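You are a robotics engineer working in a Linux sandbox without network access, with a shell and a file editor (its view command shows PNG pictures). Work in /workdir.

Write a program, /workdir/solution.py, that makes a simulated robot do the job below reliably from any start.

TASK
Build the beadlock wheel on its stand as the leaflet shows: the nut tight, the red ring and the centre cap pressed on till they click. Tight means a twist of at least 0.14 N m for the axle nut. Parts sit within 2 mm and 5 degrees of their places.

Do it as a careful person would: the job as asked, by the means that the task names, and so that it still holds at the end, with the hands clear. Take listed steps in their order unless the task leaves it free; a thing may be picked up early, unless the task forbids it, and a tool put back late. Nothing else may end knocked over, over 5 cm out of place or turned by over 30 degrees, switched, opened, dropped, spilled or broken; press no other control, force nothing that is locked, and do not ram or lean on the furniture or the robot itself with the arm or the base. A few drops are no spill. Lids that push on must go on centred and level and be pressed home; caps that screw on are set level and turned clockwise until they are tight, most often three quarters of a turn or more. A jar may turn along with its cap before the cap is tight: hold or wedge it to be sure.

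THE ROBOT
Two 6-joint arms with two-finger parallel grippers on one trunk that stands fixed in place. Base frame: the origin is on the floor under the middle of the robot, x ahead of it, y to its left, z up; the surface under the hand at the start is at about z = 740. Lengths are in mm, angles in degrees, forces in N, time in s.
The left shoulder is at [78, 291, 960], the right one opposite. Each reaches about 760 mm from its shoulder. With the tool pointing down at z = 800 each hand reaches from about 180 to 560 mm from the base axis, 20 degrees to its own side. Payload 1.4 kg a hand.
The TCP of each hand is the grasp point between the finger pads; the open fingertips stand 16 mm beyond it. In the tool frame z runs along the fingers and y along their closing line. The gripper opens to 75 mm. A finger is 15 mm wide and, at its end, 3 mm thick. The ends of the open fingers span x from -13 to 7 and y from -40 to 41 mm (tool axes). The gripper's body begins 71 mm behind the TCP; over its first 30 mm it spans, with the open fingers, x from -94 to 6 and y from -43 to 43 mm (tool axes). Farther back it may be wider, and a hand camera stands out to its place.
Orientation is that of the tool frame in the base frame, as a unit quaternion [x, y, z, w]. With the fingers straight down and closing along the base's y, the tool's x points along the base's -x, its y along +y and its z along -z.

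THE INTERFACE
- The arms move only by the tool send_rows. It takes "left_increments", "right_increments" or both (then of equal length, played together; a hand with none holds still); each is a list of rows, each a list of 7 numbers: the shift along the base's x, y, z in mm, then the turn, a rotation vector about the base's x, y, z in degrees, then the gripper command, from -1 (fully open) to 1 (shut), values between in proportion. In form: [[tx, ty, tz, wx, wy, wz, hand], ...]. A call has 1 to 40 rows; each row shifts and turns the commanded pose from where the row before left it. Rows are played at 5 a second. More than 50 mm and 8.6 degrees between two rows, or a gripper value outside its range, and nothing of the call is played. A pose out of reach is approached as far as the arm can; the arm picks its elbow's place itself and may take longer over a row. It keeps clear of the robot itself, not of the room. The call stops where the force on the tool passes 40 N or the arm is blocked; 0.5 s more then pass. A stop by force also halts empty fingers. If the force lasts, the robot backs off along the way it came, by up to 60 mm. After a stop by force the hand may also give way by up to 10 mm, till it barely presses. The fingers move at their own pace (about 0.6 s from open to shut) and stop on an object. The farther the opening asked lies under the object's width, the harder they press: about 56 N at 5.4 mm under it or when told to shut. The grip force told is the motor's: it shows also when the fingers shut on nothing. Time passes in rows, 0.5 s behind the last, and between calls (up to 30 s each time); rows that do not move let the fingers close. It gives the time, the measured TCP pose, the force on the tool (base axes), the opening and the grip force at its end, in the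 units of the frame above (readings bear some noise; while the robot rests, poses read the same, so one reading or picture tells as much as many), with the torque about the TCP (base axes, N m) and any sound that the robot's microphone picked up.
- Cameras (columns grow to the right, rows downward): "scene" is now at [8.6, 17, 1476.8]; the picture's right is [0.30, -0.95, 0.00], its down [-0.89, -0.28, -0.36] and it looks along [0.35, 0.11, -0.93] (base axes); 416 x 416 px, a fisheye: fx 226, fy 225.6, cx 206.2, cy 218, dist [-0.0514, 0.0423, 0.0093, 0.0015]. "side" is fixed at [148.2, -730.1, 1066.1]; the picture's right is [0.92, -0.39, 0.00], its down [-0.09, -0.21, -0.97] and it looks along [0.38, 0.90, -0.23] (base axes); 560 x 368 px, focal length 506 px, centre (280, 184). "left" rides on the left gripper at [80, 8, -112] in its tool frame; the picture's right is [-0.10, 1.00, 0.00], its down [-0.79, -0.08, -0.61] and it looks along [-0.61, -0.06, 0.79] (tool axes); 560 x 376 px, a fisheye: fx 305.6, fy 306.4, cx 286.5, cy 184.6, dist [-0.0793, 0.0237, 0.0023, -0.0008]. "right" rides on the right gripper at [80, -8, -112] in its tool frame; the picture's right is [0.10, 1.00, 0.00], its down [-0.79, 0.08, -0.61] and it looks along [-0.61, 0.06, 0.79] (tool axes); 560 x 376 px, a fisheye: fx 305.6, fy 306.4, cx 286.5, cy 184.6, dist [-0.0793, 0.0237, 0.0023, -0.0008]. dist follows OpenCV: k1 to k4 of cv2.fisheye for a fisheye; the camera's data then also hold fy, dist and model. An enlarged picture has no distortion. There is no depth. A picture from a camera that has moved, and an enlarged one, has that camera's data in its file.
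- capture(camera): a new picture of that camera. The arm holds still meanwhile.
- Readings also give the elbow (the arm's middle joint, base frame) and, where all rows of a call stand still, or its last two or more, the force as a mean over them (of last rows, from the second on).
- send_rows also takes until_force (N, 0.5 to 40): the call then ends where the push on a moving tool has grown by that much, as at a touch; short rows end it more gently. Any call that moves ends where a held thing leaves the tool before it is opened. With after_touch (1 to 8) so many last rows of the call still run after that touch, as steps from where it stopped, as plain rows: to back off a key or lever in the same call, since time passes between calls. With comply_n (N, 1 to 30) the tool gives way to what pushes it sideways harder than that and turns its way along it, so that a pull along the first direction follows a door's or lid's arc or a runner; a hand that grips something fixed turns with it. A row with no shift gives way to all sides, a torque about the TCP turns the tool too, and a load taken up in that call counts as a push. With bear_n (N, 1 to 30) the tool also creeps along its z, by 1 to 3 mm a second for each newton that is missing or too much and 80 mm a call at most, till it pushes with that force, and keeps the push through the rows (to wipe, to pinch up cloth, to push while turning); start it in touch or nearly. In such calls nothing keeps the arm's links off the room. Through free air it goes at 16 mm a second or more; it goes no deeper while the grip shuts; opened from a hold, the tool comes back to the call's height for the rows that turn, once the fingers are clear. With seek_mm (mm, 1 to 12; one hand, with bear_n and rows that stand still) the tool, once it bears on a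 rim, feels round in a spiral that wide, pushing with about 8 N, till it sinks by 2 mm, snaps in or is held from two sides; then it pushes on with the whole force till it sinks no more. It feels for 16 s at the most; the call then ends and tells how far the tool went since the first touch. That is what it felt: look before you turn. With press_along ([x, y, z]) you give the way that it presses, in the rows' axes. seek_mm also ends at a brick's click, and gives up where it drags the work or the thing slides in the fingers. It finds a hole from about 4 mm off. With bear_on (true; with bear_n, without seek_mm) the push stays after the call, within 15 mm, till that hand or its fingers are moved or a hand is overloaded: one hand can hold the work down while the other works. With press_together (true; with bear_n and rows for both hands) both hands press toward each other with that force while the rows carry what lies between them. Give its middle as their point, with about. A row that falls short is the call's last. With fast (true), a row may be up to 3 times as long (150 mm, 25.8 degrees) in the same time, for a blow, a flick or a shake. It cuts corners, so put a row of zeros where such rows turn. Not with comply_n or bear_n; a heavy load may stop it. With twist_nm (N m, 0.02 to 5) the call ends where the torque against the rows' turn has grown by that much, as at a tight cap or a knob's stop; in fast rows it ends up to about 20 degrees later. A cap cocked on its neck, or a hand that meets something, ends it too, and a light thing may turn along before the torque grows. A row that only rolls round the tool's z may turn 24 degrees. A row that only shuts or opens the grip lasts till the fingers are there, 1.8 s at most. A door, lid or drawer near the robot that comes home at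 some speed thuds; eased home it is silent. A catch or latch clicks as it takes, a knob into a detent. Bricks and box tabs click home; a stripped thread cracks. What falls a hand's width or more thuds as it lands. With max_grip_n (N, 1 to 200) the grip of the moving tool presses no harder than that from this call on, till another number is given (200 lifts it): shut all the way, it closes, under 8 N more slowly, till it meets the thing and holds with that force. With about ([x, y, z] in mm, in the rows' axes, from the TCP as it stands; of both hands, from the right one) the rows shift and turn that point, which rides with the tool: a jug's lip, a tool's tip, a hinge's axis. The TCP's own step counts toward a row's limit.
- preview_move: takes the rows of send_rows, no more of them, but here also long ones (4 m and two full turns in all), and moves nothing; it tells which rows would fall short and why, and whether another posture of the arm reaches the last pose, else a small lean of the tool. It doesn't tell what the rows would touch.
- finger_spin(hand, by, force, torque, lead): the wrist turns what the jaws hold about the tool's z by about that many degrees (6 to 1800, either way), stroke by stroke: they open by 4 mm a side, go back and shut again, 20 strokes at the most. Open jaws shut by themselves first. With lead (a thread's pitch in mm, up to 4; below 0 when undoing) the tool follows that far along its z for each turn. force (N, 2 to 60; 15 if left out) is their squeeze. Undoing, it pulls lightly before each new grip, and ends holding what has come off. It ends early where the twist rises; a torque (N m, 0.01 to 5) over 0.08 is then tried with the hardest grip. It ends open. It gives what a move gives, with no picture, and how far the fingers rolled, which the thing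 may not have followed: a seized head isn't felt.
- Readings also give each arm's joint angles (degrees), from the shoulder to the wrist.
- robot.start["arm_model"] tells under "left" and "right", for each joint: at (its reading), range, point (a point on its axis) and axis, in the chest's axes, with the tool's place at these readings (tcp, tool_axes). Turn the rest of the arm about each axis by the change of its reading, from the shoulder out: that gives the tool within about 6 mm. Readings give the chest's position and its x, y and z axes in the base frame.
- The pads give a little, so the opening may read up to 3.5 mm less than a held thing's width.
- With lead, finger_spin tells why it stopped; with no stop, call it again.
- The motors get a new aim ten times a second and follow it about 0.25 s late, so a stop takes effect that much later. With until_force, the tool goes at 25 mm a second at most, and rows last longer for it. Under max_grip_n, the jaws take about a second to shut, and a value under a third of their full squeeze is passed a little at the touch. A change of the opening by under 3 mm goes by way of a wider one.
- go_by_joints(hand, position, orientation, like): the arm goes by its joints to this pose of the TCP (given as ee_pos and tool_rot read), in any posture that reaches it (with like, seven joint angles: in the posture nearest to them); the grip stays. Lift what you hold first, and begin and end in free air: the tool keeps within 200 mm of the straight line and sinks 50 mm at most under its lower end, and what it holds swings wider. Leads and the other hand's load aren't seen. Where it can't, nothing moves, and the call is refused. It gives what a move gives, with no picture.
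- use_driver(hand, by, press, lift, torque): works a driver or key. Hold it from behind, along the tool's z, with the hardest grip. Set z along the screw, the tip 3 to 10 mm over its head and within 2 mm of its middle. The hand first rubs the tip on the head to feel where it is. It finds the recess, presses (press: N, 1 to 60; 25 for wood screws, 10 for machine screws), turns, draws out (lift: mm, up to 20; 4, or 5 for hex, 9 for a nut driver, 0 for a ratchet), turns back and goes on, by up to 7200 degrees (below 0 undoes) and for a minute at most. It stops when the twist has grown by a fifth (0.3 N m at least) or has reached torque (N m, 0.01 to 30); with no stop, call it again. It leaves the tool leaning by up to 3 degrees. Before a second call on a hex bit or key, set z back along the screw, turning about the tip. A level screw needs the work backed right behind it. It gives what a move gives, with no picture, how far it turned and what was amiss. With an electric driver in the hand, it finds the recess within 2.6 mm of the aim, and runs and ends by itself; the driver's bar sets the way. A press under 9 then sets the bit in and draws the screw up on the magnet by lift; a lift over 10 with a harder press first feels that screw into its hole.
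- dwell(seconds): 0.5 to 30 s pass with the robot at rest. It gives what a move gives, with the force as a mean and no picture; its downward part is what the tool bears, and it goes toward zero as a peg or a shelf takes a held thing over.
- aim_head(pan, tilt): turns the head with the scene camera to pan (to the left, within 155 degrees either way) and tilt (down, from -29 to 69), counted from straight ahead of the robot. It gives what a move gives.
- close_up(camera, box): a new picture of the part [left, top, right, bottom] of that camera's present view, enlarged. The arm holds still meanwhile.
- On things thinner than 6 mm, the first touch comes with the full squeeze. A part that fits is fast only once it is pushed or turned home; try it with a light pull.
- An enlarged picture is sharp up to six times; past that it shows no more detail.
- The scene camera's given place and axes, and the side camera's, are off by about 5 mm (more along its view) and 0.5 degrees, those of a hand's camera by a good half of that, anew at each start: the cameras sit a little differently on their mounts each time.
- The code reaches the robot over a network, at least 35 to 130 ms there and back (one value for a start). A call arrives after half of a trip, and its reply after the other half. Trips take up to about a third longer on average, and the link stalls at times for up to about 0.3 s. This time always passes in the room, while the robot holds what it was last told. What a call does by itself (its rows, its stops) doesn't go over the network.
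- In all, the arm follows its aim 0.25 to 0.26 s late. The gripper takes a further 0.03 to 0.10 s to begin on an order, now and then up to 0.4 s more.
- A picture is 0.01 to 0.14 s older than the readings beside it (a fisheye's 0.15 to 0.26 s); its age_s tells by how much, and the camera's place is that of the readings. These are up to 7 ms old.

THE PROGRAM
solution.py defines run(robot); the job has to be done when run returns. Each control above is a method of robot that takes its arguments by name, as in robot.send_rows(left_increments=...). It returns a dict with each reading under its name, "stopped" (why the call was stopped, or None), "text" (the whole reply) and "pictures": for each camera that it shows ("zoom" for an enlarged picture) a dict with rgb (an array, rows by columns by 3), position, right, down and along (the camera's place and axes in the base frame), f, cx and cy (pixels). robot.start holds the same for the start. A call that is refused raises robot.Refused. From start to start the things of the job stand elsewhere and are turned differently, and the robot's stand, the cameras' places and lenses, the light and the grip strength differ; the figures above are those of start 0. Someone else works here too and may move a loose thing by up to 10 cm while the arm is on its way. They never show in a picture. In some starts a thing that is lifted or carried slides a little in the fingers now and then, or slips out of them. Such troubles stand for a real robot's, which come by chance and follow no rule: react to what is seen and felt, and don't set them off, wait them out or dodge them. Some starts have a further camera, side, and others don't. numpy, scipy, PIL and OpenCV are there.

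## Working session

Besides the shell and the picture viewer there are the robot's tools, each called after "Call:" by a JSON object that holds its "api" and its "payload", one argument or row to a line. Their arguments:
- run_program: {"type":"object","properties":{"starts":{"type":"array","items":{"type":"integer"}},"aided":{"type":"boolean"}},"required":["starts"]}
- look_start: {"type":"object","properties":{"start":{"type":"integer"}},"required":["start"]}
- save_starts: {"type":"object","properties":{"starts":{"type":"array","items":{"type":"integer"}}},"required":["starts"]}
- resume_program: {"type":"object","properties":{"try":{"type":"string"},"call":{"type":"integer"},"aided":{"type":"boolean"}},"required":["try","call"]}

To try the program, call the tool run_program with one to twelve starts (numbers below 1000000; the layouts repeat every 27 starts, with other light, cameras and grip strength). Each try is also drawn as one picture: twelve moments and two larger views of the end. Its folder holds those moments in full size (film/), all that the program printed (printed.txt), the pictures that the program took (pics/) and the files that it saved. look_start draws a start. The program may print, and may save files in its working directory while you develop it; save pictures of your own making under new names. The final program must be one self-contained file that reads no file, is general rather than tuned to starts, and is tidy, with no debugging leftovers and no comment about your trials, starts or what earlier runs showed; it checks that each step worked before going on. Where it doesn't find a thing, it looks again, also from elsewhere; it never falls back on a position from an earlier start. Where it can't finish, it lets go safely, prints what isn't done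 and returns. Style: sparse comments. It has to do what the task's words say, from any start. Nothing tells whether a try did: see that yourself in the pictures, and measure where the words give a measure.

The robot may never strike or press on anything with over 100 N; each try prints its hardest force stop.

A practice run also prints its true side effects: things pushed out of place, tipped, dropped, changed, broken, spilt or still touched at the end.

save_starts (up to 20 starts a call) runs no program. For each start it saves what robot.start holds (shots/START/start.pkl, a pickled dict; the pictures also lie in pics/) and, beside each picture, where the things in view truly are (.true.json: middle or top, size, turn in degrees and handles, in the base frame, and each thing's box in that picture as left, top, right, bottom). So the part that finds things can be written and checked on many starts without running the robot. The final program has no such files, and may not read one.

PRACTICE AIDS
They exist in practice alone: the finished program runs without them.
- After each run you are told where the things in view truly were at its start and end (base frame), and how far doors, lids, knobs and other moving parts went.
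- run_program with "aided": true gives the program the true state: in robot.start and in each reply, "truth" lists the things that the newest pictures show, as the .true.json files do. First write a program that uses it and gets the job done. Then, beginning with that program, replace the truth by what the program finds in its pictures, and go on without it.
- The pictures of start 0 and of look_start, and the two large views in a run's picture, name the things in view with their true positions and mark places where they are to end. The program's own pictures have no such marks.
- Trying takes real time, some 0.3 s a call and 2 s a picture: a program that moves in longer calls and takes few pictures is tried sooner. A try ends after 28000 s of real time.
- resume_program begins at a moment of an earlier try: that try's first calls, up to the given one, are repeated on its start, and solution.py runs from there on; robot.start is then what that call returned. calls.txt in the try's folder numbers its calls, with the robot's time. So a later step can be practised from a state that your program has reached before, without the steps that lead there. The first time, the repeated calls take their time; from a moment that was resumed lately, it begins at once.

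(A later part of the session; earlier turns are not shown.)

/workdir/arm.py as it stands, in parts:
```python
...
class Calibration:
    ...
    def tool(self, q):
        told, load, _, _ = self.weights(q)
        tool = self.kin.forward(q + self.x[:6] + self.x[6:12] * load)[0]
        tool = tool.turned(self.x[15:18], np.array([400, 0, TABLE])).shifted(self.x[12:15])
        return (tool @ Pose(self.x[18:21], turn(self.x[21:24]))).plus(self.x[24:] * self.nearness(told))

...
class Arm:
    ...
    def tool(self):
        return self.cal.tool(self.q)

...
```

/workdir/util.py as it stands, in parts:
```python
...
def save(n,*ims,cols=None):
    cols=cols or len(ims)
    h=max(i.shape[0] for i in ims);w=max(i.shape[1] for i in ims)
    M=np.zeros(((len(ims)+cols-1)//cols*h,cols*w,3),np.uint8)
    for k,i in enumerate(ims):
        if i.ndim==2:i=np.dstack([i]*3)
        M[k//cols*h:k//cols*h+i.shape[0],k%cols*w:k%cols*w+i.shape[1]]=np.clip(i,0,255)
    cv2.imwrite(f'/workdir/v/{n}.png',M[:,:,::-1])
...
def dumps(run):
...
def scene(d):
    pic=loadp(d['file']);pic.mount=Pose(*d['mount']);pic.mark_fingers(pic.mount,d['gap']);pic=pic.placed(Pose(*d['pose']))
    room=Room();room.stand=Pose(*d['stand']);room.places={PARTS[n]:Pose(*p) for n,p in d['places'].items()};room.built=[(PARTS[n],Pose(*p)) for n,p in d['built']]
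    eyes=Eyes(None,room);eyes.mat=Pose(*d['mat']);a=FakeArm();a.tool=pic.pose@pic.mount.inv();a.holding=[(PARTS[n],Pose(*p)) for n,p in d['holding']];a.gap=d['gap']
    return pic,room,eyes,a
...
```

View /workdir/runs/042_start152/film.png

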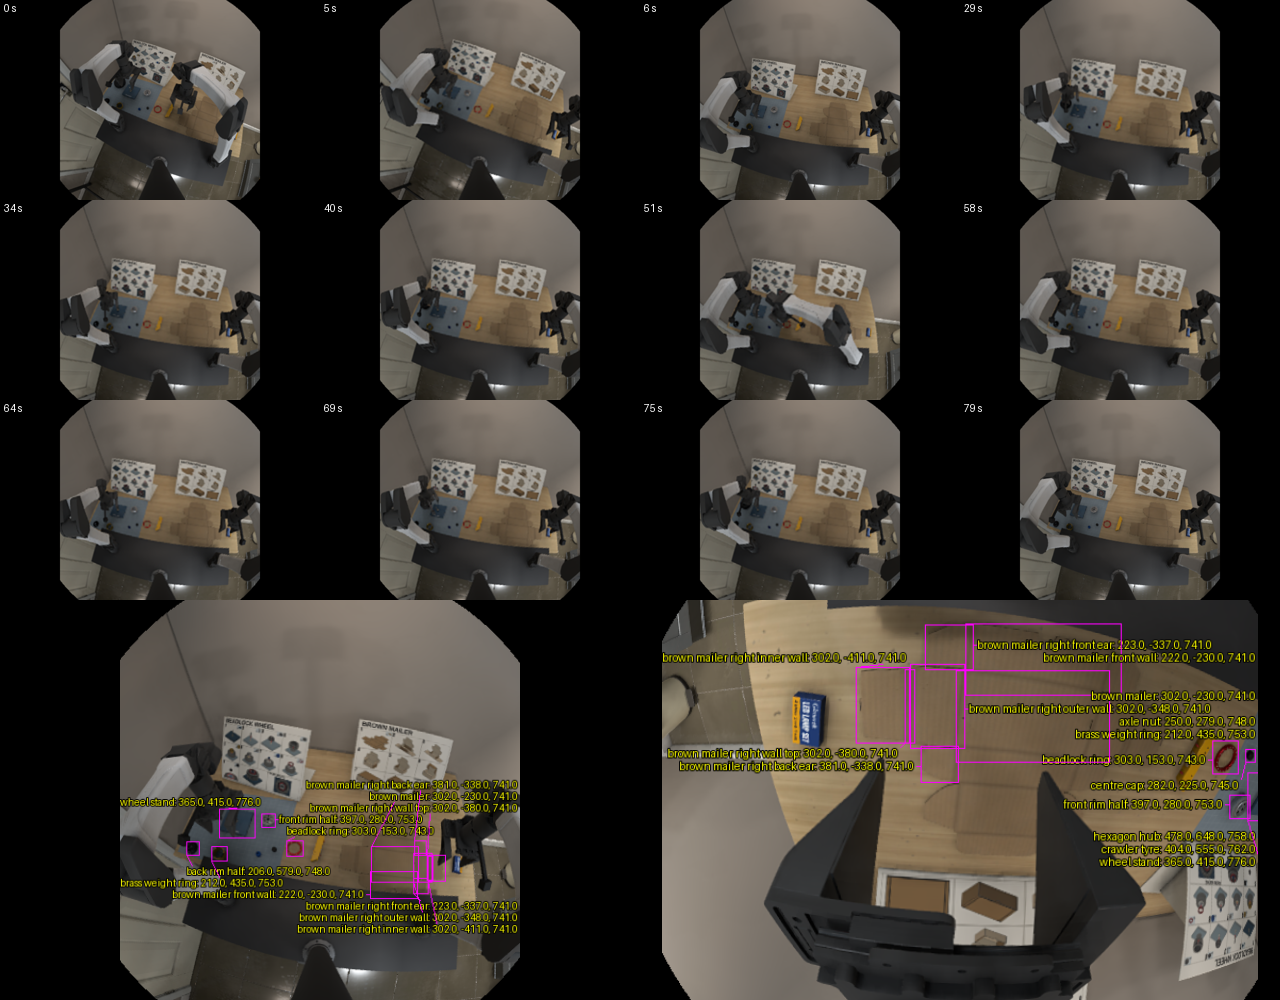

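View /workdir/runs/042_start143/film.png

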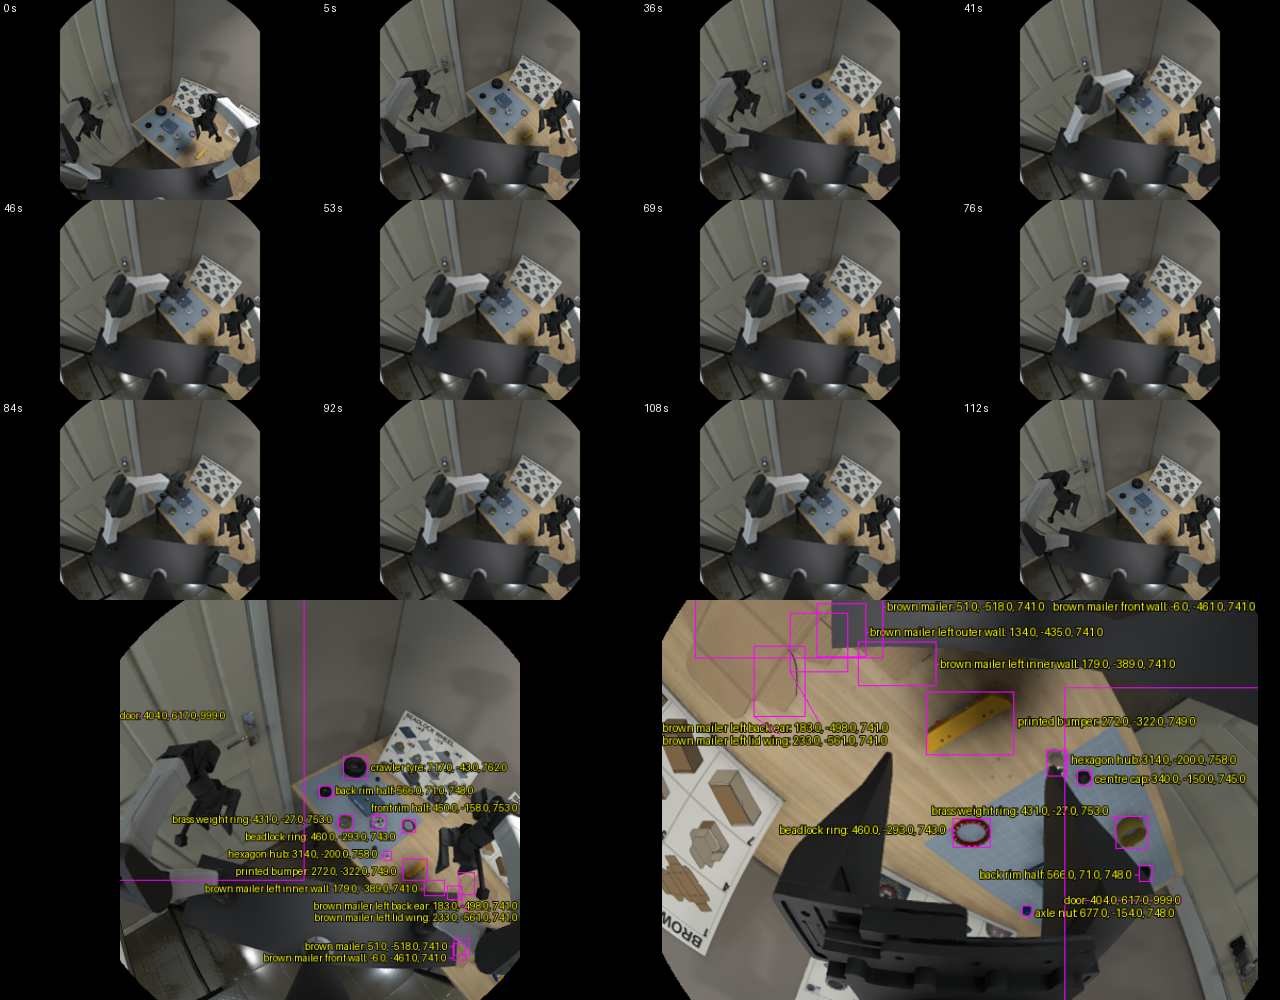

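```bash
cd /workdir && cat > t39.py <<'E'
from util import *
D=dumps('042_start152')
ims=[]
for d in D:
    pic,room,eyes,a=scene(d)
    print(os.path.basename(d['file']),d['side'],a.tool.p,round(d['f']),d['q'])
    ims.append(cv2.resize(pic.rgb,(260,260)))
save('a',*ims[:36],cols=6)
E
python3 t39.py; cat arm.py
```

```text
017_zoom left [367.79 414.03 883.41] 371 [-20.37   7.02 119.63  32.72  89.9    0.01]
018_zoom left [367.79 414.03 883.41] 306 [-20.37   7.02 119.63  32.72  89.9    0.01]
019_zoom left [367.79 414.03 883.41] 458 [-20.37   7.02 119.63  32.72  89.9    0.01]
020_zoom left [367.79 414.03 883.41] 468 [-20.37   7.02 119.63  32.72  89.9    0.01]
023_zoom left [308.59 392.32 878.76] 348 [-20.42  -5.32 133.15  32.55  89.89  -0.09]
024_zoom left [308.59 392.32 878.76] 306 [-20.42  -5.32 133.15  32.55  89.89  -0.09]
025_zoom left [308.59 392.32 878.76] 468 [-20.42  -5.32 133.15  32.55  89.89  -0.09]
027_zoom left [308.59 392.32 878.76] 458 [-20.42  -5.32 133.15  32.55  89.89  -0.09]
030_zoom left [336.69 403.2  882.43] 348 [-19.31   1.02 126.11  34.29  98.3   24.61]
031_zoom left [336.69 403.2  882.43] 306 [-19.31   1.02 126.11  34.29  98.3   24.61]
032_zoom left [336.69 403.2  882.43] 458 [-19.31   1.02 126.11  34.29  98.3   24.61]
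033_zoom left [336.69 403.2  882.43] 468 [-19.31   1.02 126.11  34.29  98.3   24.61]
037_zoom left [337.5  403.13 883.19] 348 [-21.7    0.89 126.1   34.2   81.3  -24.87]
038_zoom left [337.5  403.13 883.19] 306 [-21.7    0.89 126.1   34.2   81.3  -24.87]
039_zoom left [337.5  403.13 883.19] 468 [-21.7    0.89 126.1   34.2   81.3  -24.87]
040_zoom left [337.5  403.13 883.19] 458 [-21.7    0.89 126.1   34.2   81.3  -24.87]
046_zoom right [259.63 160.16 880.28] 374 [66.59 45.6  63.55 50.66 90.11  0.01]
047_zoom right [259.63 160.16 880.28] 306 [66.59 45.6  63.55 50.66 90.11  0.01]
048_zoom right [259.63 160.16 880.28] 975 [66.59 45.6  63.55 50.66 90.11  0.01]
054_zoom left [367.28 414.65 882.34] 348 [-20.45   7.02 119.91  32.38  89.98  -0.09]
055_zoom left [367.28 414.65 882.34] 306 [-20.45   7.02 119.91  32.38  89.98  -0.09]
056_zoom left [367.28 414.65 882.34] 458 [-20.45   7.02 119.91  32.38  89.98  -0.09]
057_zoom left [367.28 414.65 882.34] 468 [-20.45   7.02 119.91  32.38  89.98  -0.09]
061_zoom left [307.62 392.69 877.11] 348 [-20.5   -5.33 133.57  32.13  89.99  -0.12]
062_zoom left [307.62 392.69 877.11] 306 [-20.5   -5.33 133.57  32.13  89.99  -0.12]
063_zoom left [307.62 392.69 877.11] 468 [-20.5   -5.33 133.57  32.13  89.99  -0.12]
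064_zoom left [307.62 392.69 877.11] 458 [-20.5   -5.33 133.57  32.13  89.99  -0.12]
067_zoom left [336.44 403.71 881.22] 348 [-19.31   1.19 126.22  34.1   98.52  24.7 ]
068_zoom left [336.44 403.71 881.22] 306 [-19.31   1.19 126.22  34.1   98.52  24.7 ]
070_zoom left [336.44 403.71 881.22] 458 [-19.31   1.19 126.22  34.1   98.52  24.7 ]
071_zoom left [336.44 403.71 881.22] 468 [-19.31   1.19 126.22  34.1   98.52  24.7 ]
074_zoom left [337.13 402.65 883.53] 348 [-21.56   0.87 126.01  34.44  81.48 -24.7 ]
075_zoom left [337.13 402.65 883.53] 306 [-21.56   0.87 126.01  34.44  81.48 -24.7 ]
076_zoom left [337.13 402.65 883.53] 468 [-21.56   0.87 126.01  34.44  81.48 -24.7 ]
077_zoom left [337.13 402.65 883.53] 458 [-21.56   0.87 126.01  34.44  81.48 -24.7 ]


class Trouble(Exception):
    pass


class Slipped(Trouble):
    pass


class StandLost(Trouble):
    pass


class Calibration:
    """Where the tool truly is at given joint readings: a Kalman filter on joint offsets, sag and a local rest."""

    DOUBT = np.r_[[2.0] * 6, 0, 0.6, 0.6, 2, 1.5, 0.8, 7, 7, 6, 0.5, 0.5, 0.5, [0.8] * 3, [0.35] * 3, [1.0] * 3, [0.2] * 3]

    def __init__(self, kin):
        self.kin, self.x, self.P = kin, np.zeros(30), np.diag(self.DOUBT ** 2)
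        self.last = None

    def nearness(self, tool):
        return 0.0 if self.last is None else np.exp(-np.linalg.norm(self.last.to(tool) * [1, 1, 1, 3, 3, 3]) / 250)

    def weights(self, q):
        tool, pts, axes = self.kin.forward(q)
        return tool, (np.cross((pts[3] + tool.p) / 2 - pts, -UP) * axes).sum(1) / 300, pts, axes

    def tool(self, q):
        told, load, _, _ = self.weights(q)
        tool = self.kin.forward(q + self.x[:6] + self.x[6:12] * load)[0]
        tool = tool.turned(self.x[15:18], np.array([400, 0, TABLE])).shifted(self.x[12:15])
        return (tool @ Pose(self.x[18:21], turn(self.x[21:24]))).plus(self.x[24:] * self.nearness(told))

    def joints(self, goal, q, rounds=6):
        aim = goal
        for _ in range(rounds):
            q = self.kin.inverse(aim.plus(self.tool(q).to(self.kin.forward(q)[0])) if aim is goal else aim, q)
            if q is None:
                return None
            miss = self.tool(q).to(goal)
            if np.abs(miss).max() < 0.04:
                break
            aim = self.kin.forward(q)[0].plus(miss)
        return q

    def slopes(self, q, point):
        tool, load, pts, axes = self.weights(q)

        def spin(ways, centres):
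            return np.c_[np.radians(np.cross(ways, point - centres)), ways].T

        def slide(ways):
            return np.c_[ways, np.zeros((3, 3))].T

        eye, joints = np.eye(3), spin(axes, pts)
        return np.hstack([joints, joints * load, slide(eye), spin(eye, np.array([400, 0, TABLE])),
                          slide(tool.R.T), spin(tool.R.T, tool.p), slide(eye), spin(eye, tool.p)])

    def come_to(self, q):
        told = self.kin.forward(q)[0]
        keep = np.r_[np.ones(24), np.full(6, 0.7 * self.nearness(told))]
        self.x, self.last = self.x * keep, told
        self.P = self.P * np.outer(keep, keep) + np.diag((1 - keep ** 2) * self.DOUBT ** 2)

    def spread(self, q, point):
        J = self.slopes(q, point)
        return J @ self.P @ J.T

    def learn(self, q, mount, seen, noise, gate=45):
        J = self.slopes(q, seen.p)
        S = J @ self.P @ J.T + noise
        gain, before = self.P @ J.T @ np.linalg.inv(S), self.x
        miss = (self.tool(q) @ mount).to(seen)
        if miss @ np.linalg.solve(S, miss) > gate:
            return False
        for _ in range(3):
            self.x = before + gain @ ((self.tool(q) @ mount).to(seen) + J @ (self.x - before))
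        self.P = self.P - gain @ J @ self.P
        return True


class Arm:
    """One arm, steered in joint space so that the lag that friction leaves in each joint can be made up for."""

    LAG = np.array([[-0.25, -1.55, -0.8, -0.7, -0.45, -0.45], [0.25, 1.2, 0.55, 0.55, 0.45, 0.45]])
    RUN_UP = np.array([0.45, 0.8, 0.9, 0.9, 0.9, 1.0])
    STIFFNESS = np.array([80, 80, 80, 40, 10, 10])

    def __init__(self, robot, side):
        start = robot.start
        self.robot, self.side, self.sign = robot, side, 1 if side == "left" else -1
        self.kin = Kinematics(start["arm_model"][side], np.array(start["chest position"], float))
        self.cal = Calibration(self.kin)
        self.grip, self.holding, self.taken, self.span, self.heard = -1.0, [], None, 0.0, ""
        self.read(start)
        self.sent, self.aim = self.told, self.q.copy()
        self.lag, self.rising, self.slope = self.LAG.copy(), np.ones(6, bool), UP
        self.lens = Cam(start["pictures"][side])
        self.nominal = self.mount = self.told.inv() @ self.lens.pose

    def read(self, reply):
        s = self.side
        self.reply, self.gap = reply, reply[s + "_finger_gap"]
        self.heard += str(reply.get("heard", ""))
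        self.torque = np.array(reply[s + "_torque"])
        self.told = Pose(reply[s + "_ee_pos"], Rot.from_quat(reply[s + "_tool_rot"]).as_matrix())
        q = np.array(reply[s + "_joint angles"], float)[[0, 1, 3, 4, 5, 6]]
        tool, pts, axes = self.kin.forward(q)
        weight = np.repeat([1 / 0.12, 1 / 0.08], 3)
        J = np.c_[np.radians(np.cross(axes, tool.p - pts)), axes].T * weight[:, None]
        self.q = q + np.linalg.solve(J.T @ J + np.eye(6) / 0.05 ** 2, J.T @ (tool.to(self.told) * weight))

    @property
    def tool(self):
        return self.cal.tool(self.q)

    @property
    def twist(self):
        """The torque against a clockwise turn, from the reading and from how far the last joint trails its aim."""
        return (self.torque[2] + self.STIFFNESS[5] * np.radians(abs(self.aim - self.q)[5])) / 2

    def bearing(self, point):
        return np.degrees(np.arctan2(point[1] - self.kin.pts[0, 1], point[0] - self.kin.pts[0, 0]))

    def joints(self, goal, q=None):
        q = self.cal.joints(goal, self.q if q is None else q)
        if q is None:
            raise Trouble("a pose is out of the %s arm's reach" % self.side)
        return q

    def send(self, aims, hold=1, **options):
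        """Plays joint aims as rows, which count in tenths. Gives why they ended early, if they did."""
        rows, pose, why = [], self.sent, None
        for aim in aims:
            goal = self.kin.forward(aim)[0]
            way = pose.to(goal)
            rows_long = max(np.linalg.norm(way[:3]) / 48, np.linalg.norm(way[3:]) / 8.3) / (3 if options.get("fast") else 1)
            for left in range(max(int(np.ceil(rows_long)), 1), 0, -1):
                step = np.round(pose.to(goal) / left, 1)
                rows.append([*step.tolist(), self.grip])
                pose = pose.plus(step)
        rows += [[0.0] * 6 + [self.grip]] * hold
        for i in range(0, len(rows), 40):
            self.read(self.robot.send_rows(**{self.side + "_increments": rows[i:i + 40]}, **options))
            why = self.reply["stopped"] or next((k for k in self.reply if "reach" in k), None)
            if why:
                note("STOPPED", why)
                self.take_stock()
                break
        else:
            self.sent, self.aim = pose, aims[-1] if len(aims) else self.aim
        if self.holding and ("left the tool" in str(why) or self.gap < self.span - 6):
            raise Slipped("a part slipped out of the %s hand" % self.side)
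        return why

    def take_stock(self):
        """After rows that ended early, makes the commanded pose the measured one."""
        self.sent, self.aim = self.told, self.q.copy()
        place, axes, angles = (self.reply[self.side + key] for key in ("_ee_pos", "_tool_rot", "_joint angles"))
        with contextlib.suppress(self.robot.Refused):
            self.read(self.robot.go_by_joints(hand=self.side, position=place, orientation=axes, like=angles))

    def leads(self, path):
        """Aims that carry each joint along a path against its friction."""
        aims, mark, lag = [], self.q, self.LAG.mean(0)
        for q in path:
            moves = np.abs(q - mark) > 0.12
            lag = np.where(moves, np.where(q > mark, self.LAG[1], self.LAG[0]), lag)
            mark = np.where(moves, q, mark)
            aims.append(q + lag)
        return aims

    def give(self, force, torque=(0, 0, 0)):
        """How far the aims must lie off the joints for the tool to bear with a force and a torque."""
        tool, pts, axes = self.kin.forward(self.q)
        return np.degrees((np.cross(axes, tool.p - pts) @ force / 1000 + axes @ torque) / self.STIFFNESS)

    def line(self, goal, step=20.0, start=None, q=None):
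        """Joint angles along the straight way to a pose, slowing toward its end."""
        start, path = start or self.tool, []
        way = start.to(goal)
        n = int(np.ceil(1.3 * max(np.linalg.norm(way[:3]) / step, np.linalg.norm(way[3:]) / 6, 0.5)))
        for t in np.arange(1, n + 1) / n:
            q = self.joints(start.plus(way * (t + 0.3 * np.sin(np.pi * t) * t)), q)
            path.append(q)
        return path

    def move(self, goal, step=20.0, hold=1):
        return self.send(self.leads(self.line(goal, step)), hold)

    def rise(self, by, step=20.0, hold=1):
        return self.move(self.tool.shifted(UP * by), step, hold)

    def fall(self, goal, top, bottom):
        """Joint angles from one height over a pose to another, with no joint turning back before the pose."""
        path, way = [], 2 * self.rising - 1
        for z in [*np.linspace(top, bottom, max(int(np.ceil((top - bottom) / 4)), 2) + 1), min(bottom, 5), 0]:
            path.append(self.joints(goal.shifted(self.slope * z), path[-1] if path else None))
        return (np.minimum.accumulate((path * way)[::-1])[::-1] * way)[:-2]

    def hover(self, goal, height, slope=UP):
        """Comes down to a height over a pose with each joint running as it will to the end, and learns their lag."""
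        q, self.slope = self.joints(goal), slope
        last = q - self.joints(goal.shifted(slope * 6), q)
        self.rising = np.where(np.abs(last) > 0.04, last > 0, self.rising)
        way, which = 2 * self.rising - 1, (self.rising.astype(int), np.arange(6))
        path = self.fall(goal, height + 14, height)
        path[:2] -= np.outer([1, 0.5], way * np.maximum(self.RUN_UP - way * (path[2] - path[0]), 0))
        why = self.send(self.leads(self.line(self.cal.tool(path[0]), 12)) + list(path[1:] + self.lag[which]), 2)
        if not why:
            note("    lag", self.aim - self.q - self.lag[which], way)
            self.lag[which] += 0.6 * (np.clip(self.aim - self.q, self.LAG[which] - 1, self.LAG[which] + 1) - self.lag[which])
        return why

    def astray(self, goal, height):
        """How far the tool is from where it should hover over a pose."""
        return np.linalg.norm(self.cal.tool(self.fall(goal, height + 14, height)[-1]).p - self.tool.p)

    def sink(self, goal, press=0.0):
        """Goes on down from hovering."""
        aims = list(self.fall(goal, self.tool.p[2] - goal.p[2], 0)[1:] + self.lag[self.rising.astype(int), np.arange(6)])
        return self.send(aims + [aims[-1] + self.give(-UP * press)] * (press > 0), 2)

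    def wiggle(self, size=1.0, roll=0.0):
        """Keeps bearing down while the wrist circles, so that a part finds its way in."""
        middle = np.r_[self.aim[:3], self.aim[3:] - self.lag[self.rising.astype(int), np.arange(6)][3:]]
        swings = [[0, 0, 0, (0.65 + 0.5 * s) * np.cos(a), (0.45 + 1.2 * s) * np.sin(a), roll * np.sin(a * 1.5)]
                  for a, s in zip(np.arange(12) * np.pi / 3, np.linspace(0.4, 1, 12) * size)]
        return self.send([*(middle + swings), middle, self.aim], 2)

    def swing(self, q_end, hold=1):
        """Goes by the joints, never lower than the straight way."""
        a, b = self.kin.forward(self.q)[0], self.kin.forward(q_end)[0]
        n = int(np.ceil(1.3 * max(np.linalg.norm(b.p - a.p) / 35, np.abs(q_end - self.q).max() / 6, 1)))
        path = []
        for t in np.arange(1, n + 1) / n:
            t += 0.3 * np.sin(np.pi * t) * t
            q = self.q + t * (q_end - self.q)
            pose = self.kin.forward(q)[0]
            sag = a.p[2] + t * (b.p[2] - a.p[2]) - pose.p[2]
            raised = self.kin.inverse(pose.shifted(UP * sag), q) if sag > 1 else q
            path.append(q if raised is None else raised)
        return self.send(self.leads(path), hold)

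    def press(self, force, rows=3):
        """Bears straight down from where the tool stands."""
        end = self.q + self.LAG.mean(0) + self.give(-UP * force) + np.sign(self.give(-UP)) * np.ptp(self.LAG, axis=0) * [0, 0.5, 0.3, 0, 0, 0]
        return self.send([self.aim + (end - self.aim) * t for t in np.arange(1, rows + 1) / rows], 2)

    def relax(self):
        return self.send([self.q + self.LAG.mean(0)])

    def open_to(self, gap, hold=2, **options):
        self.grip = float(np.clip(1 - gap / 37.6, -1, 1))
        self.send([], hold, **options)
```

View /workdir/v/a.png

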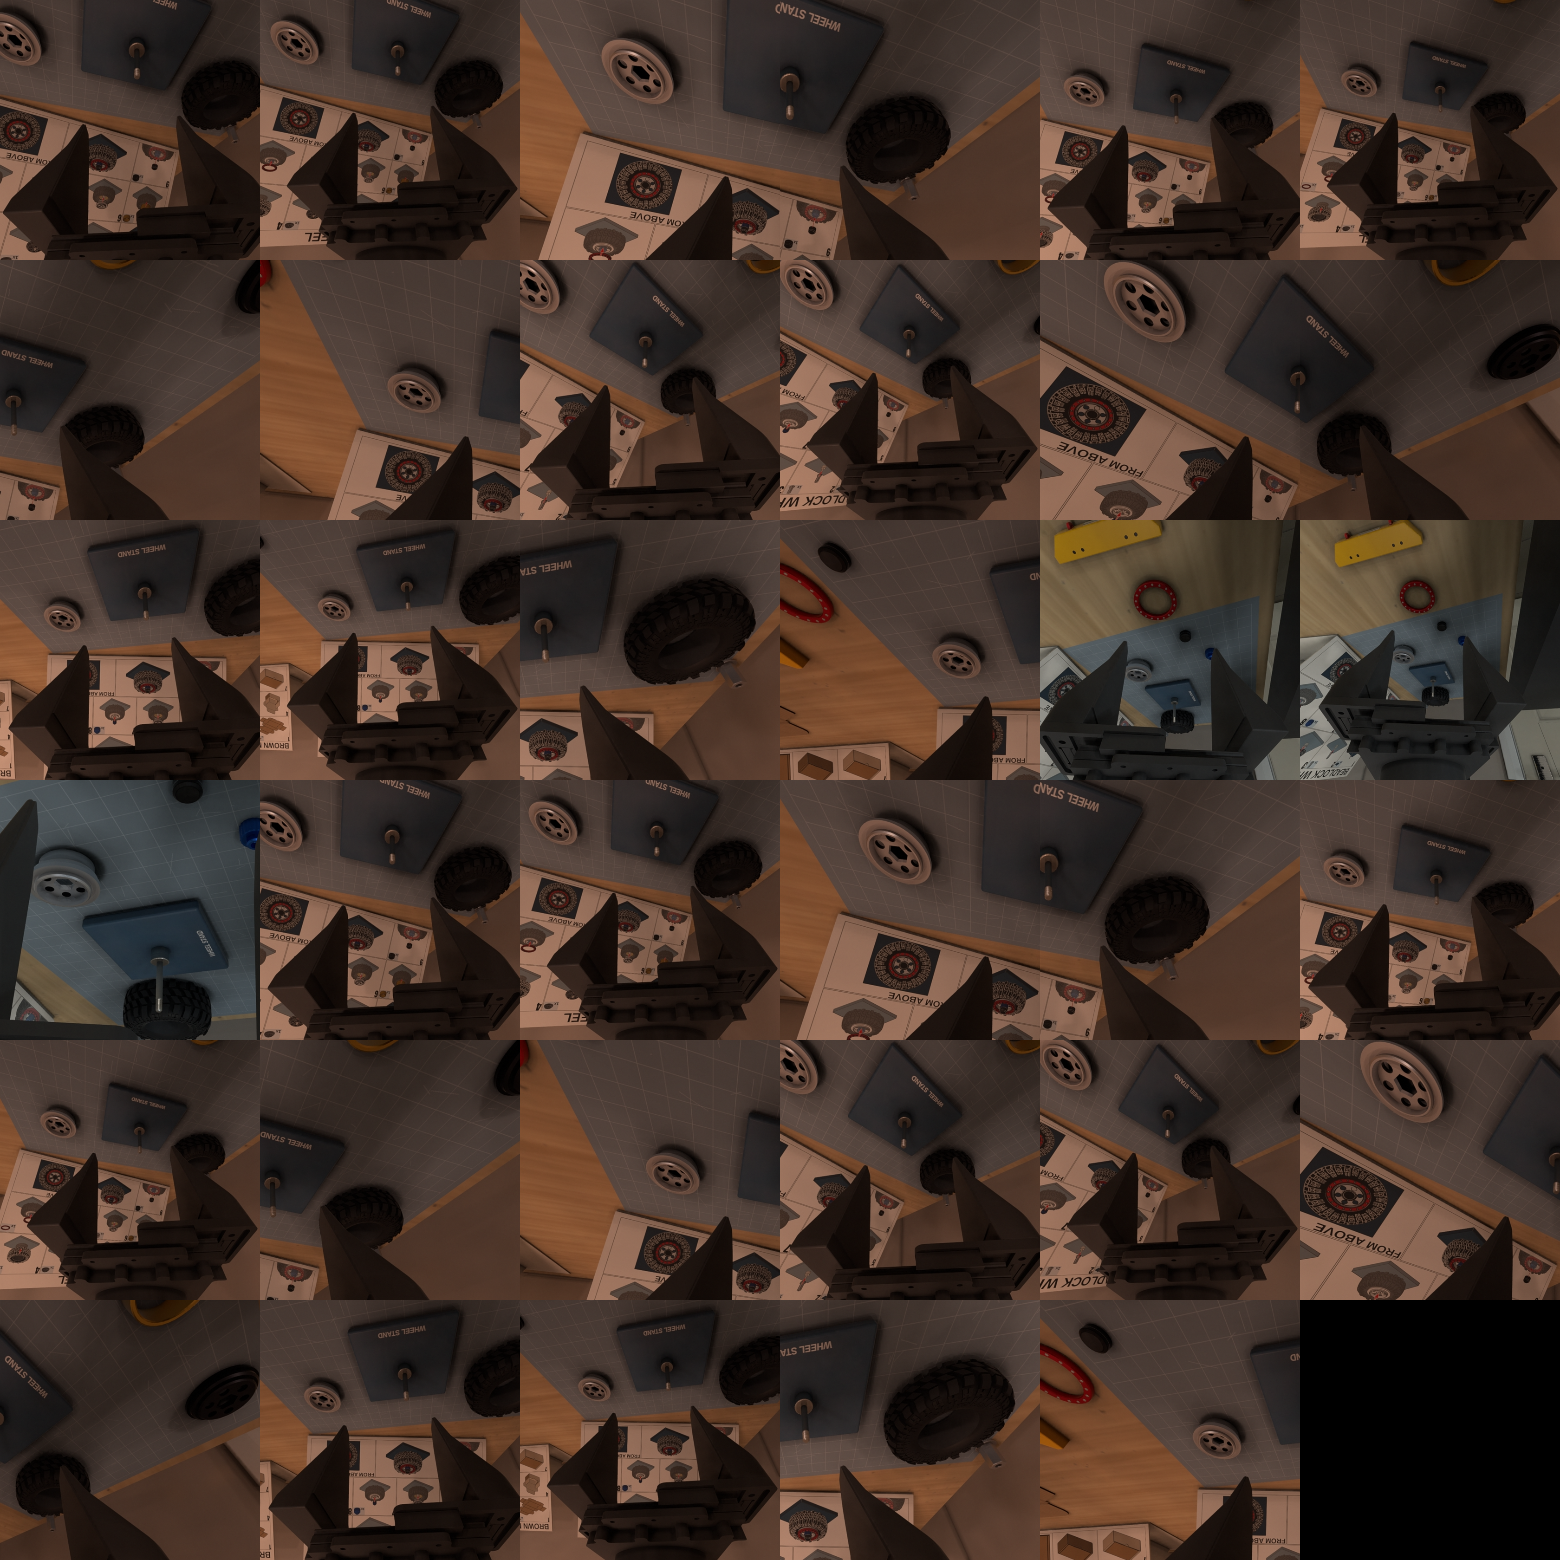

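```bash
cd /workdir && cat model.py
```

```text
def circle(r, z, centre=(0, 0), gap=1.2):
    a = np.linspace(0, 2 * np.pi, int(np.clip(2 * np.pi * r / gap, 20, 110)), endpoint=False)
    return np.c_[centre[0] + r * np.cos(a), centre[1] + r * np.sin(a), np.full(len(a), z), -np.sin(a), np.cos(a), 0 * a]


def segment(a, b, gap=1.0):
    a, b = np.array(a, float), np.array(b, float)
    n = max(2, int(np.linalg.norm(b - a) / gap))
    t = (np.arange(n) + 0.5) / n
    return np.c_[a + np.outer(t, b - a), np.tile(unit(b - a), (n, 1))]


def hex_corners(flats, z):
    a = np.radians(np.arange(6) * 60)
    return np.c_[flats / np.sqrt(3) * np.cos(a), flats / np.sqrt(3) * np.sin(a), np.full(6, z)]


def hexagon(flats, z, gap=0.6):
    c = hex_corners(flats, z)
    return np.vstack([segment(c[i - 1], c[i], gap) for i in range(6)])


def six_holes(pitch_r, r, z, phase):
    return np.vstack([circle(r, z, pitch_r * np.array([np.cos(a), np.sin(a)])) for a in np.radians(np.arange(6) * 60 + phase)])


class Shape:
    """A turned part: its section (r, z), the circles and walls that show as edges, and edges that turn with it."""

    def __init__(self, section, rings, walls=(), marks=None, sixfold=False, hex_above=None):
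        self.section = np.array(section, float)
        self.radius, self.height = self.section.max(0)
        self.rings, self.walls, self.sixfold, self.hex_above = rings, walls, sixfold, hex_above
        self.marks = np.zeros((0, 6)) if marks is None else marks
        self.solid = np.zeros((int(self.height * 5) + 8, int(self.radius * 5) + 8), np.uint8)
        cv2.fillPoly(self.solid, [np.round((self.section + [0, 0.6]) * 5 * 16).astype(np.int32)], 1, shift=4)
        self.solid = cv2.erode(self.solid, np.ones((3, 3), np.uint8)).astype(bool)

    def inside(self, pts):
        r, z = np.hypot(pts[..., 0], pts[..., 1]), pts[..., 2]
        if self.hex_above is not None:
            x, y = np.abs(pts[..., 0]), np.abs(pts[..., 1])
            r = np.where((z > self.hex_above) & (r > 5), np.maximum(y, 0.866 * x + 0.5 * y), r)
        i = np.clip(z * 5 + 3.5, 0, self.solid.shape[0] - 1).astype(int)
        return self.solid[i, np.minimum(r * 5 + 0.5, self.solid.shape[1] - 1).astype(int)]

    def hides(self, pose, pts, eye):
        a, e = pose.local(pts), pose.local(eye)
        d = e - a
        d /= np.linalg.norm(d, axis=1, keepdims=True)
        mid = np.array([0, 0, self.height / 2]) - a
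        along = (mid * d).sum(1)
        span = self.radius ** 2 + self.height ** 2 / 4 - (mid * mid).sum(1) + along ** 2
        near = np.nonzero(span > 0)[0]
        half = np.sqrt(span[near])
        lo, hi = np.maximum(along[near] - half, 0.4), np.maximum(along[near] + half, 0.4)
        t = lo[:, None] + (hi - lo)[:, None] * np.linspace(0, 1, 70) ** 1.5
        out = np.zeros(len(a), bool)
        out[near] = self.inside(a[near, None] + t[..., None] * d[near, None]).any(1)
        return out

    def edges(self, pose, eye, marks=True):
        out = [circle(r, z) for r, z in self.rings]
        e = pose.local(eye)
        for (r0, z0), (r1, z1) in self.walls:
            reach = r0 + (r1 - r0) / (z1 - z0) * (e[2] - z0)
            if abs(reach) < np.hypot(e[0], e[1]):
                for side in (-1, 1):
                    a = np.arctan2(e[1], e[0]) + side * np.arccos(reach / np.hypot(e[0], e[1]))
                    out.append(segment([r0 * np.cos(a), r0 * np.sin(a), z0], [r1 * np.cos(a), r1 * np.sin(a), z1], 0.8))
        out = np.vstack(out + [self.marks] * marks)
        return pose.at(out[:, :3]), out[:, 3:] @ pose.R.T


class Group:
    """Parts that stand on one another, seen as one body; only the first one's marks are used."""

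    def __init__(self, members):
        self.members, self.height, self.sixfold, self.marks = members, 100, False, members[0][0].marks

    def edges(self, pose, eye, marks=True):
        found = [shape.edges(pose @ at, eye, i == 0) for i, (shape, at) in enumerate(self.members)]
        return tuple(np.vstack(column) for column in zip(*found))

    def hides(self, pose, pts, eye):
        return np.any([shape.hides(pose @ at, pts, eye) for shape, at in self.members], axis=0)


class Picture(Cam):
    """A picture with its colour gradients."""

    def __init__(self, pic):
        super().__init__(pic)
        g = cv2.GaussianBlur(np.log(self.rgb.astype(np.float32) + 12), (0, 0), 0.9)
        self.gx, self.gy = cv2.Sobel(g, -1, 1, 0, scale=1 / 8), cv2.Sobel(g, -1, 0, 1, scale=1 / 8)
        self.hand = None

    def sample(self, image, uv):
        uv = uv.astype(np.float32)
        return cv2.remap(image, uv[..., 0], uv[..., 1], cv2.INTER_LINEAR, borderMode=cv2.BORDER_REPLICATE)

    def mark_fingers(self, mount, gap):
        mask, cam = np.zeros(self.rgb.shape[:2], np.uint8), self.placed(mount)
        for side in (-1, 1):
            corners = [[(x, side * (gap / 2 + y), z) for x in xs for y in (0, t)] for z, *xs, t in FINGER]
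            for a, b in zip(corners, corners[1:]):
                cv2.fillConvexPoly(mask, cv2.convexHull(cam.pixels(a + b).round().astype(np.int32)), 1)
        self.hand = mount.inv(), gap, cv2.dilate(mask, np.ones((7, 7), np.uint8))

    def behind_fingers(self, pts, uv):
        if self.hand is None or not len(pts):
            return np.zeros(len(pts), bool)
        tool, gap, mask = self.hand
        aside = np.abs((self.pose @ tool).local(pts)[:, 1])
        return (mask[uv[:, 1].astype(int), uv[:, 0].astype(int)] > 0) & ((aside > gap / 2 - 0.6) | (gap < 12))

    def within(self, uv, margin=3):
        return ((uv > margin) & (uv < np.array(self.rgb.shape[1::-1]) - 1 - margin)).all(-1)

    def in_view(self, pts):
        uv = self.pixels(pts)
        ok = self.within(uv) & ((pts - self.p) @ self.R[:, 2] > 5)
        ok[ok] = ~self.behind_fingers(pts[ok], uv[ok])
        return uv, ok

    def shows(self, shape, pose):
        return self.in_view(shape.edges(pose, self.p)[0])[1].mean() > 0.7

    def colour(self, pts):
        uv, ok = self.in_view(pts)
        return np.median(np.log(self.sample(self.rgb, uv[ok, None])[:, 0] + 6.0), 0) if ok.mean() > 0.3 else None

    def visible(self, shape, pose, others=(), marks=True):
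        pts, dirs = shape.edges(pose, self.p, marks)
        uv, ok = self.in_view(pts)
        for body, where in [(shape, pose), *others]:
            ok[ok] = ~body.hides(where, pts[ok], self.p)
        t = self.pixels(pts[ok] + 0.05 * dirs[ok]) - uv[ok]
        t /= np.linalg.norm(t, axis=1, keepdims=True) + 1e-12
        return pts[ok], uv[ok], np.c_[-t[:, 1], t[:, 0]]

    def crossings(self, uv, normal, span):
        """The four best edges met along each normal: their offsets in pixels and their clearness."""
        s = np.arange(-span, span + 0.1, 0.5)
        at = uv[:, None] + s[:, None] * normal[:, None]
        gx, gy = self.sample(self.gx, at), self.sample(self.gy, at)
        nx, ny = normal[:, 0, None, None], normal[:, 1, None, None]
        m = np.linalg.norm(gx * nx + gy * ny, axis=2)
        aside = np.linalg.norm(gy * nx - gx * ny, axis=2)
        a, b, c = m[:, :-2], m[:, 1:-1], m[:, 2:]
        clear = np.maximum(b - 2 * aside[:, 1:-1], 0) * ((b > a) & (b >= c))
        clear = clear ** 2 / (clear ** 2 + 0.03 ** 2) * (0.7 + 0.3 * np.tanh(b / 0.15))
        offset = s[1:-1] + 0.25 * (a - c) / np.minimum(a - 2 * b + c, -1e-6) * (clear > 0)
        top = np.argsort(-clear * (1 - 0.5 * np.abs(s[1:-1]) / span), axis=1)[:, :4]
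        return np.take_along_axis(offset, top, 1), np.take_along_axis(clear, top, 1)

    def edge_maps(self):
        """Twelve maps at half size, one for each way that an edge may run."""
        if not hasattr(self, "maps"):
            xx, yy, xy = ((a * b).sum(2) for a, b in ((self.gx, self.gx), (self.gy, self.gy), (self.gx, self.gy)))
            xx, yy, xy = (cv2.GaussianBlur(v, (0, 0), 0.8) for v in (xx, yy, xy))
            power = np.hypot(xx - yy, 2 * xy)
            ang = 0.5 * np.arctan2(2 * xy, xx - yy)
            clear = power / (power + 0.03 ** 2) * (0.7 + 0.3 * np.tanh(np.sqrt(power) / 0.15))
            self.maps = []
            for k in range(12):
                m = (clear * np.exp(6 * (np.cos(2 * (ang - k * np.pi / 12)) - 1))).astype(np.float32)
                m = cv2.resize(cv2.GaussianBlur(m, (0, 0), 1.0), None, fx=0.5, fy=0.5, interpolation=cv2.INTER_AREA)
                self.maps.append(m - 0.7 * cv2.blur(m, (21, 21)))
        return self.maps

    def slides(self, uv, normal, reach, count=3):
        """The shifts in pixels, at most `reach`, that lay an outline best on the picture's edges, with their merits."""
        n = int(min(reach / 2, 140)) + 1
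        maps = [np.pad(m, n) for m in self.edge_maps()]
        total = np.zeros((2 * n + 1, 2 * n + 1), np.float32)
        ways = np.round(np.arctan2(normal[:, 1], normal[:, 0]) / np.pi * 12).astype(int) % 12
        for (u, v), k in zip(np.round((uv - 0.5) / 2).astype(int), ways):
            total += maps[k][v:v + 2 * n + 1, u:u + 2 * n + 1]
        g = np.arange(-n, n + 1)
        total[np.hypot(*np.meshgrid(g, g)) > n] = -1e9
        v, u = np.nonzero((total == cv2.dilate(total, np.ones((5, 5), np.uint8))) & (total > -1e8))
        order = np.argsort(-total[v, u])[:count]
        return [(2.0 * np.array([u[i] - n, v[i] - n]), total[v[i], u[i]] / len(uv)) for i in order]


COARSE_TO_FINE = ((5, 4, 3), (3, 2.2, 1.6), (1.4, 1.0, 0.8, 0.8))


def refine(pic, shape, pose, doubt, others=(), marks=True, prior=None, frame=np.eye(3), widths=COARSE_TO_FINE[1:]):
    """Fits a pose to the edges; `doubt` is the freedom in mm and degrees about `frame`. Gives the pose and a score."""
    prior = prior or pose
    middle = [0, 0, shape.height / 2]
    scale = np.maximum(np.array(doubt, float), 1e-4)
    axes = np.kron(np.eye(2), frame) * scale
    score = 0.0
    for stage in widths:
        pts, uv, normal = pic.visible(shape, pose, others, marks)
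        if len(pts) < 20:
            return pose, 0.0
        offset, clear = pic.crossings(uv, normal, 3 * stage[0])
        centre = pose.at(middle)
        move = np.stack([((pic.pixels(pts + 0.05 * e) - uv) * normal).sum(1) / 0.05 for e in np.eye(3)], 1)
        J = np.c_[move, np.radians(np.cross(pts - centre, move))] @ axes
        away = np.linalg.solve(axes, np.r_[centre - prior.at(middle), turn_of(pose.R @ prior.R.T)])
        x = np.zeros(6)
        for width in np.repeat(stage, 3):
            res = offset - (J @ x)[:, None]
            like = clear * np.exp(-0.5 * (res / width) ** 2)
            w = like / (like.sum(1, keepdims=True) + 0.25) / (width ** 2 * 6)
            x += np.linalg.solve((J.T * w.sum(1)) @ J + np.eye(6), J.T @ (w * res).sum(1) - away - x)
        step = axes @ x
        pose = pose.turned(step[3:], centre).shifted(step[:3])
        score = (clear * np.exp(-0.5 * (offset - (J @ x)[:, None]) ** 2)).max(1).mean()
    return pose, float(score)


def best_yaw(pic, shape, pose, others=(), angles=np.arange(0, 60, 3)):
    """Turns a part about its axis till its hexagon and holes lie on edges."""
    only = copy.copy(shape)
    only.rings, only.walls = [], []
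    best = (-1, pose)
    for a in angles:
        trial = pose @ Pose([0, 0, 0], turn([0, 0, a]))
        _, uv, normal = pic.visible(only, trial, others)
        if len(uv) > 10:
            offset, clear = pic.crossings(uv, normal, 5)
            best = max(best, ((clear * np.exp(-0.5 * (offset / 1.5) ** 2)).max(1).mean(), trial), key=lambda b: b[0])
    return best[1]


def find_upright(pic, shape, pose, reach, others=(), count=3):
    """Looks for an upright part within `reach` mm of a pose, at that pose's height."""
    best = (pose, 0.0)
    for _ in range(2):
        middle = pose.at([0, 0, shape.height / 2])
        px = pic.f[0] / np.linalg.norm(middle - pic.p)
        _, uv, normal = pic.visible(shape, pose, others, marks=not shape.sixfold)
        if len(uv) < 20:
            return best
        for shift, _ in pic.slides(uv, normal, reach * px, count):
            trial = pose.shifted(pic.on_plane(pic.pixels(middle) + shift, middle[2]) - middle)
            if shape.sixfold:
                trial = best_yaw(pic, shape, refine(pic, shape, trial, [5, 5, 0, 0, 0, 0], others, marks=False)[0], others)
            trial, score = refine(pic, shape, trial, [5, 5, 0, 0, 0, 10 * (len(shape.marks) > 0)], others)
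            best = max(best, (trial, score), key=lambda b: b[1])
        if np.linalg.norm(best[0].p - pose.p) < 4:
            break
        pose, reach, count = best[0], 5, 2
    return best


def fit_near(pic, shape, poses, prior, doubt, others=(), reach=0.0, frame=np.eye(3)):
    """The best fit from several first guesses, each slid across the view by up to `reach` mm."""
    starts = []
    for pose in poses:
        _, uv, normal = pic.visible(shape, pose, others)
        px = pic.f[0] / np.linalg.norm(pose.at([0, 0, shape.height / 2]) - pic.p)
        if len(uv) > 20:
            starts += [(merit, pose.shifted(pic.R @ np.r_[shift / px, 0])) for shift, merit in pic.slides(uv, normal, reach * px, 2)]
    starts = [poses[0]] + [pose for _, pose in sorted(starts, key=lambda start: -start[0])[:1 + (len(poses) > 1) * 3]]
    fits = [refine(pic, shape, pose, doubt, others, prior=prior, frame=frame, widths=COARSE_TO_FINE) for pose in starts]
    return max(fits, key=lambda fit: fit[1])
```

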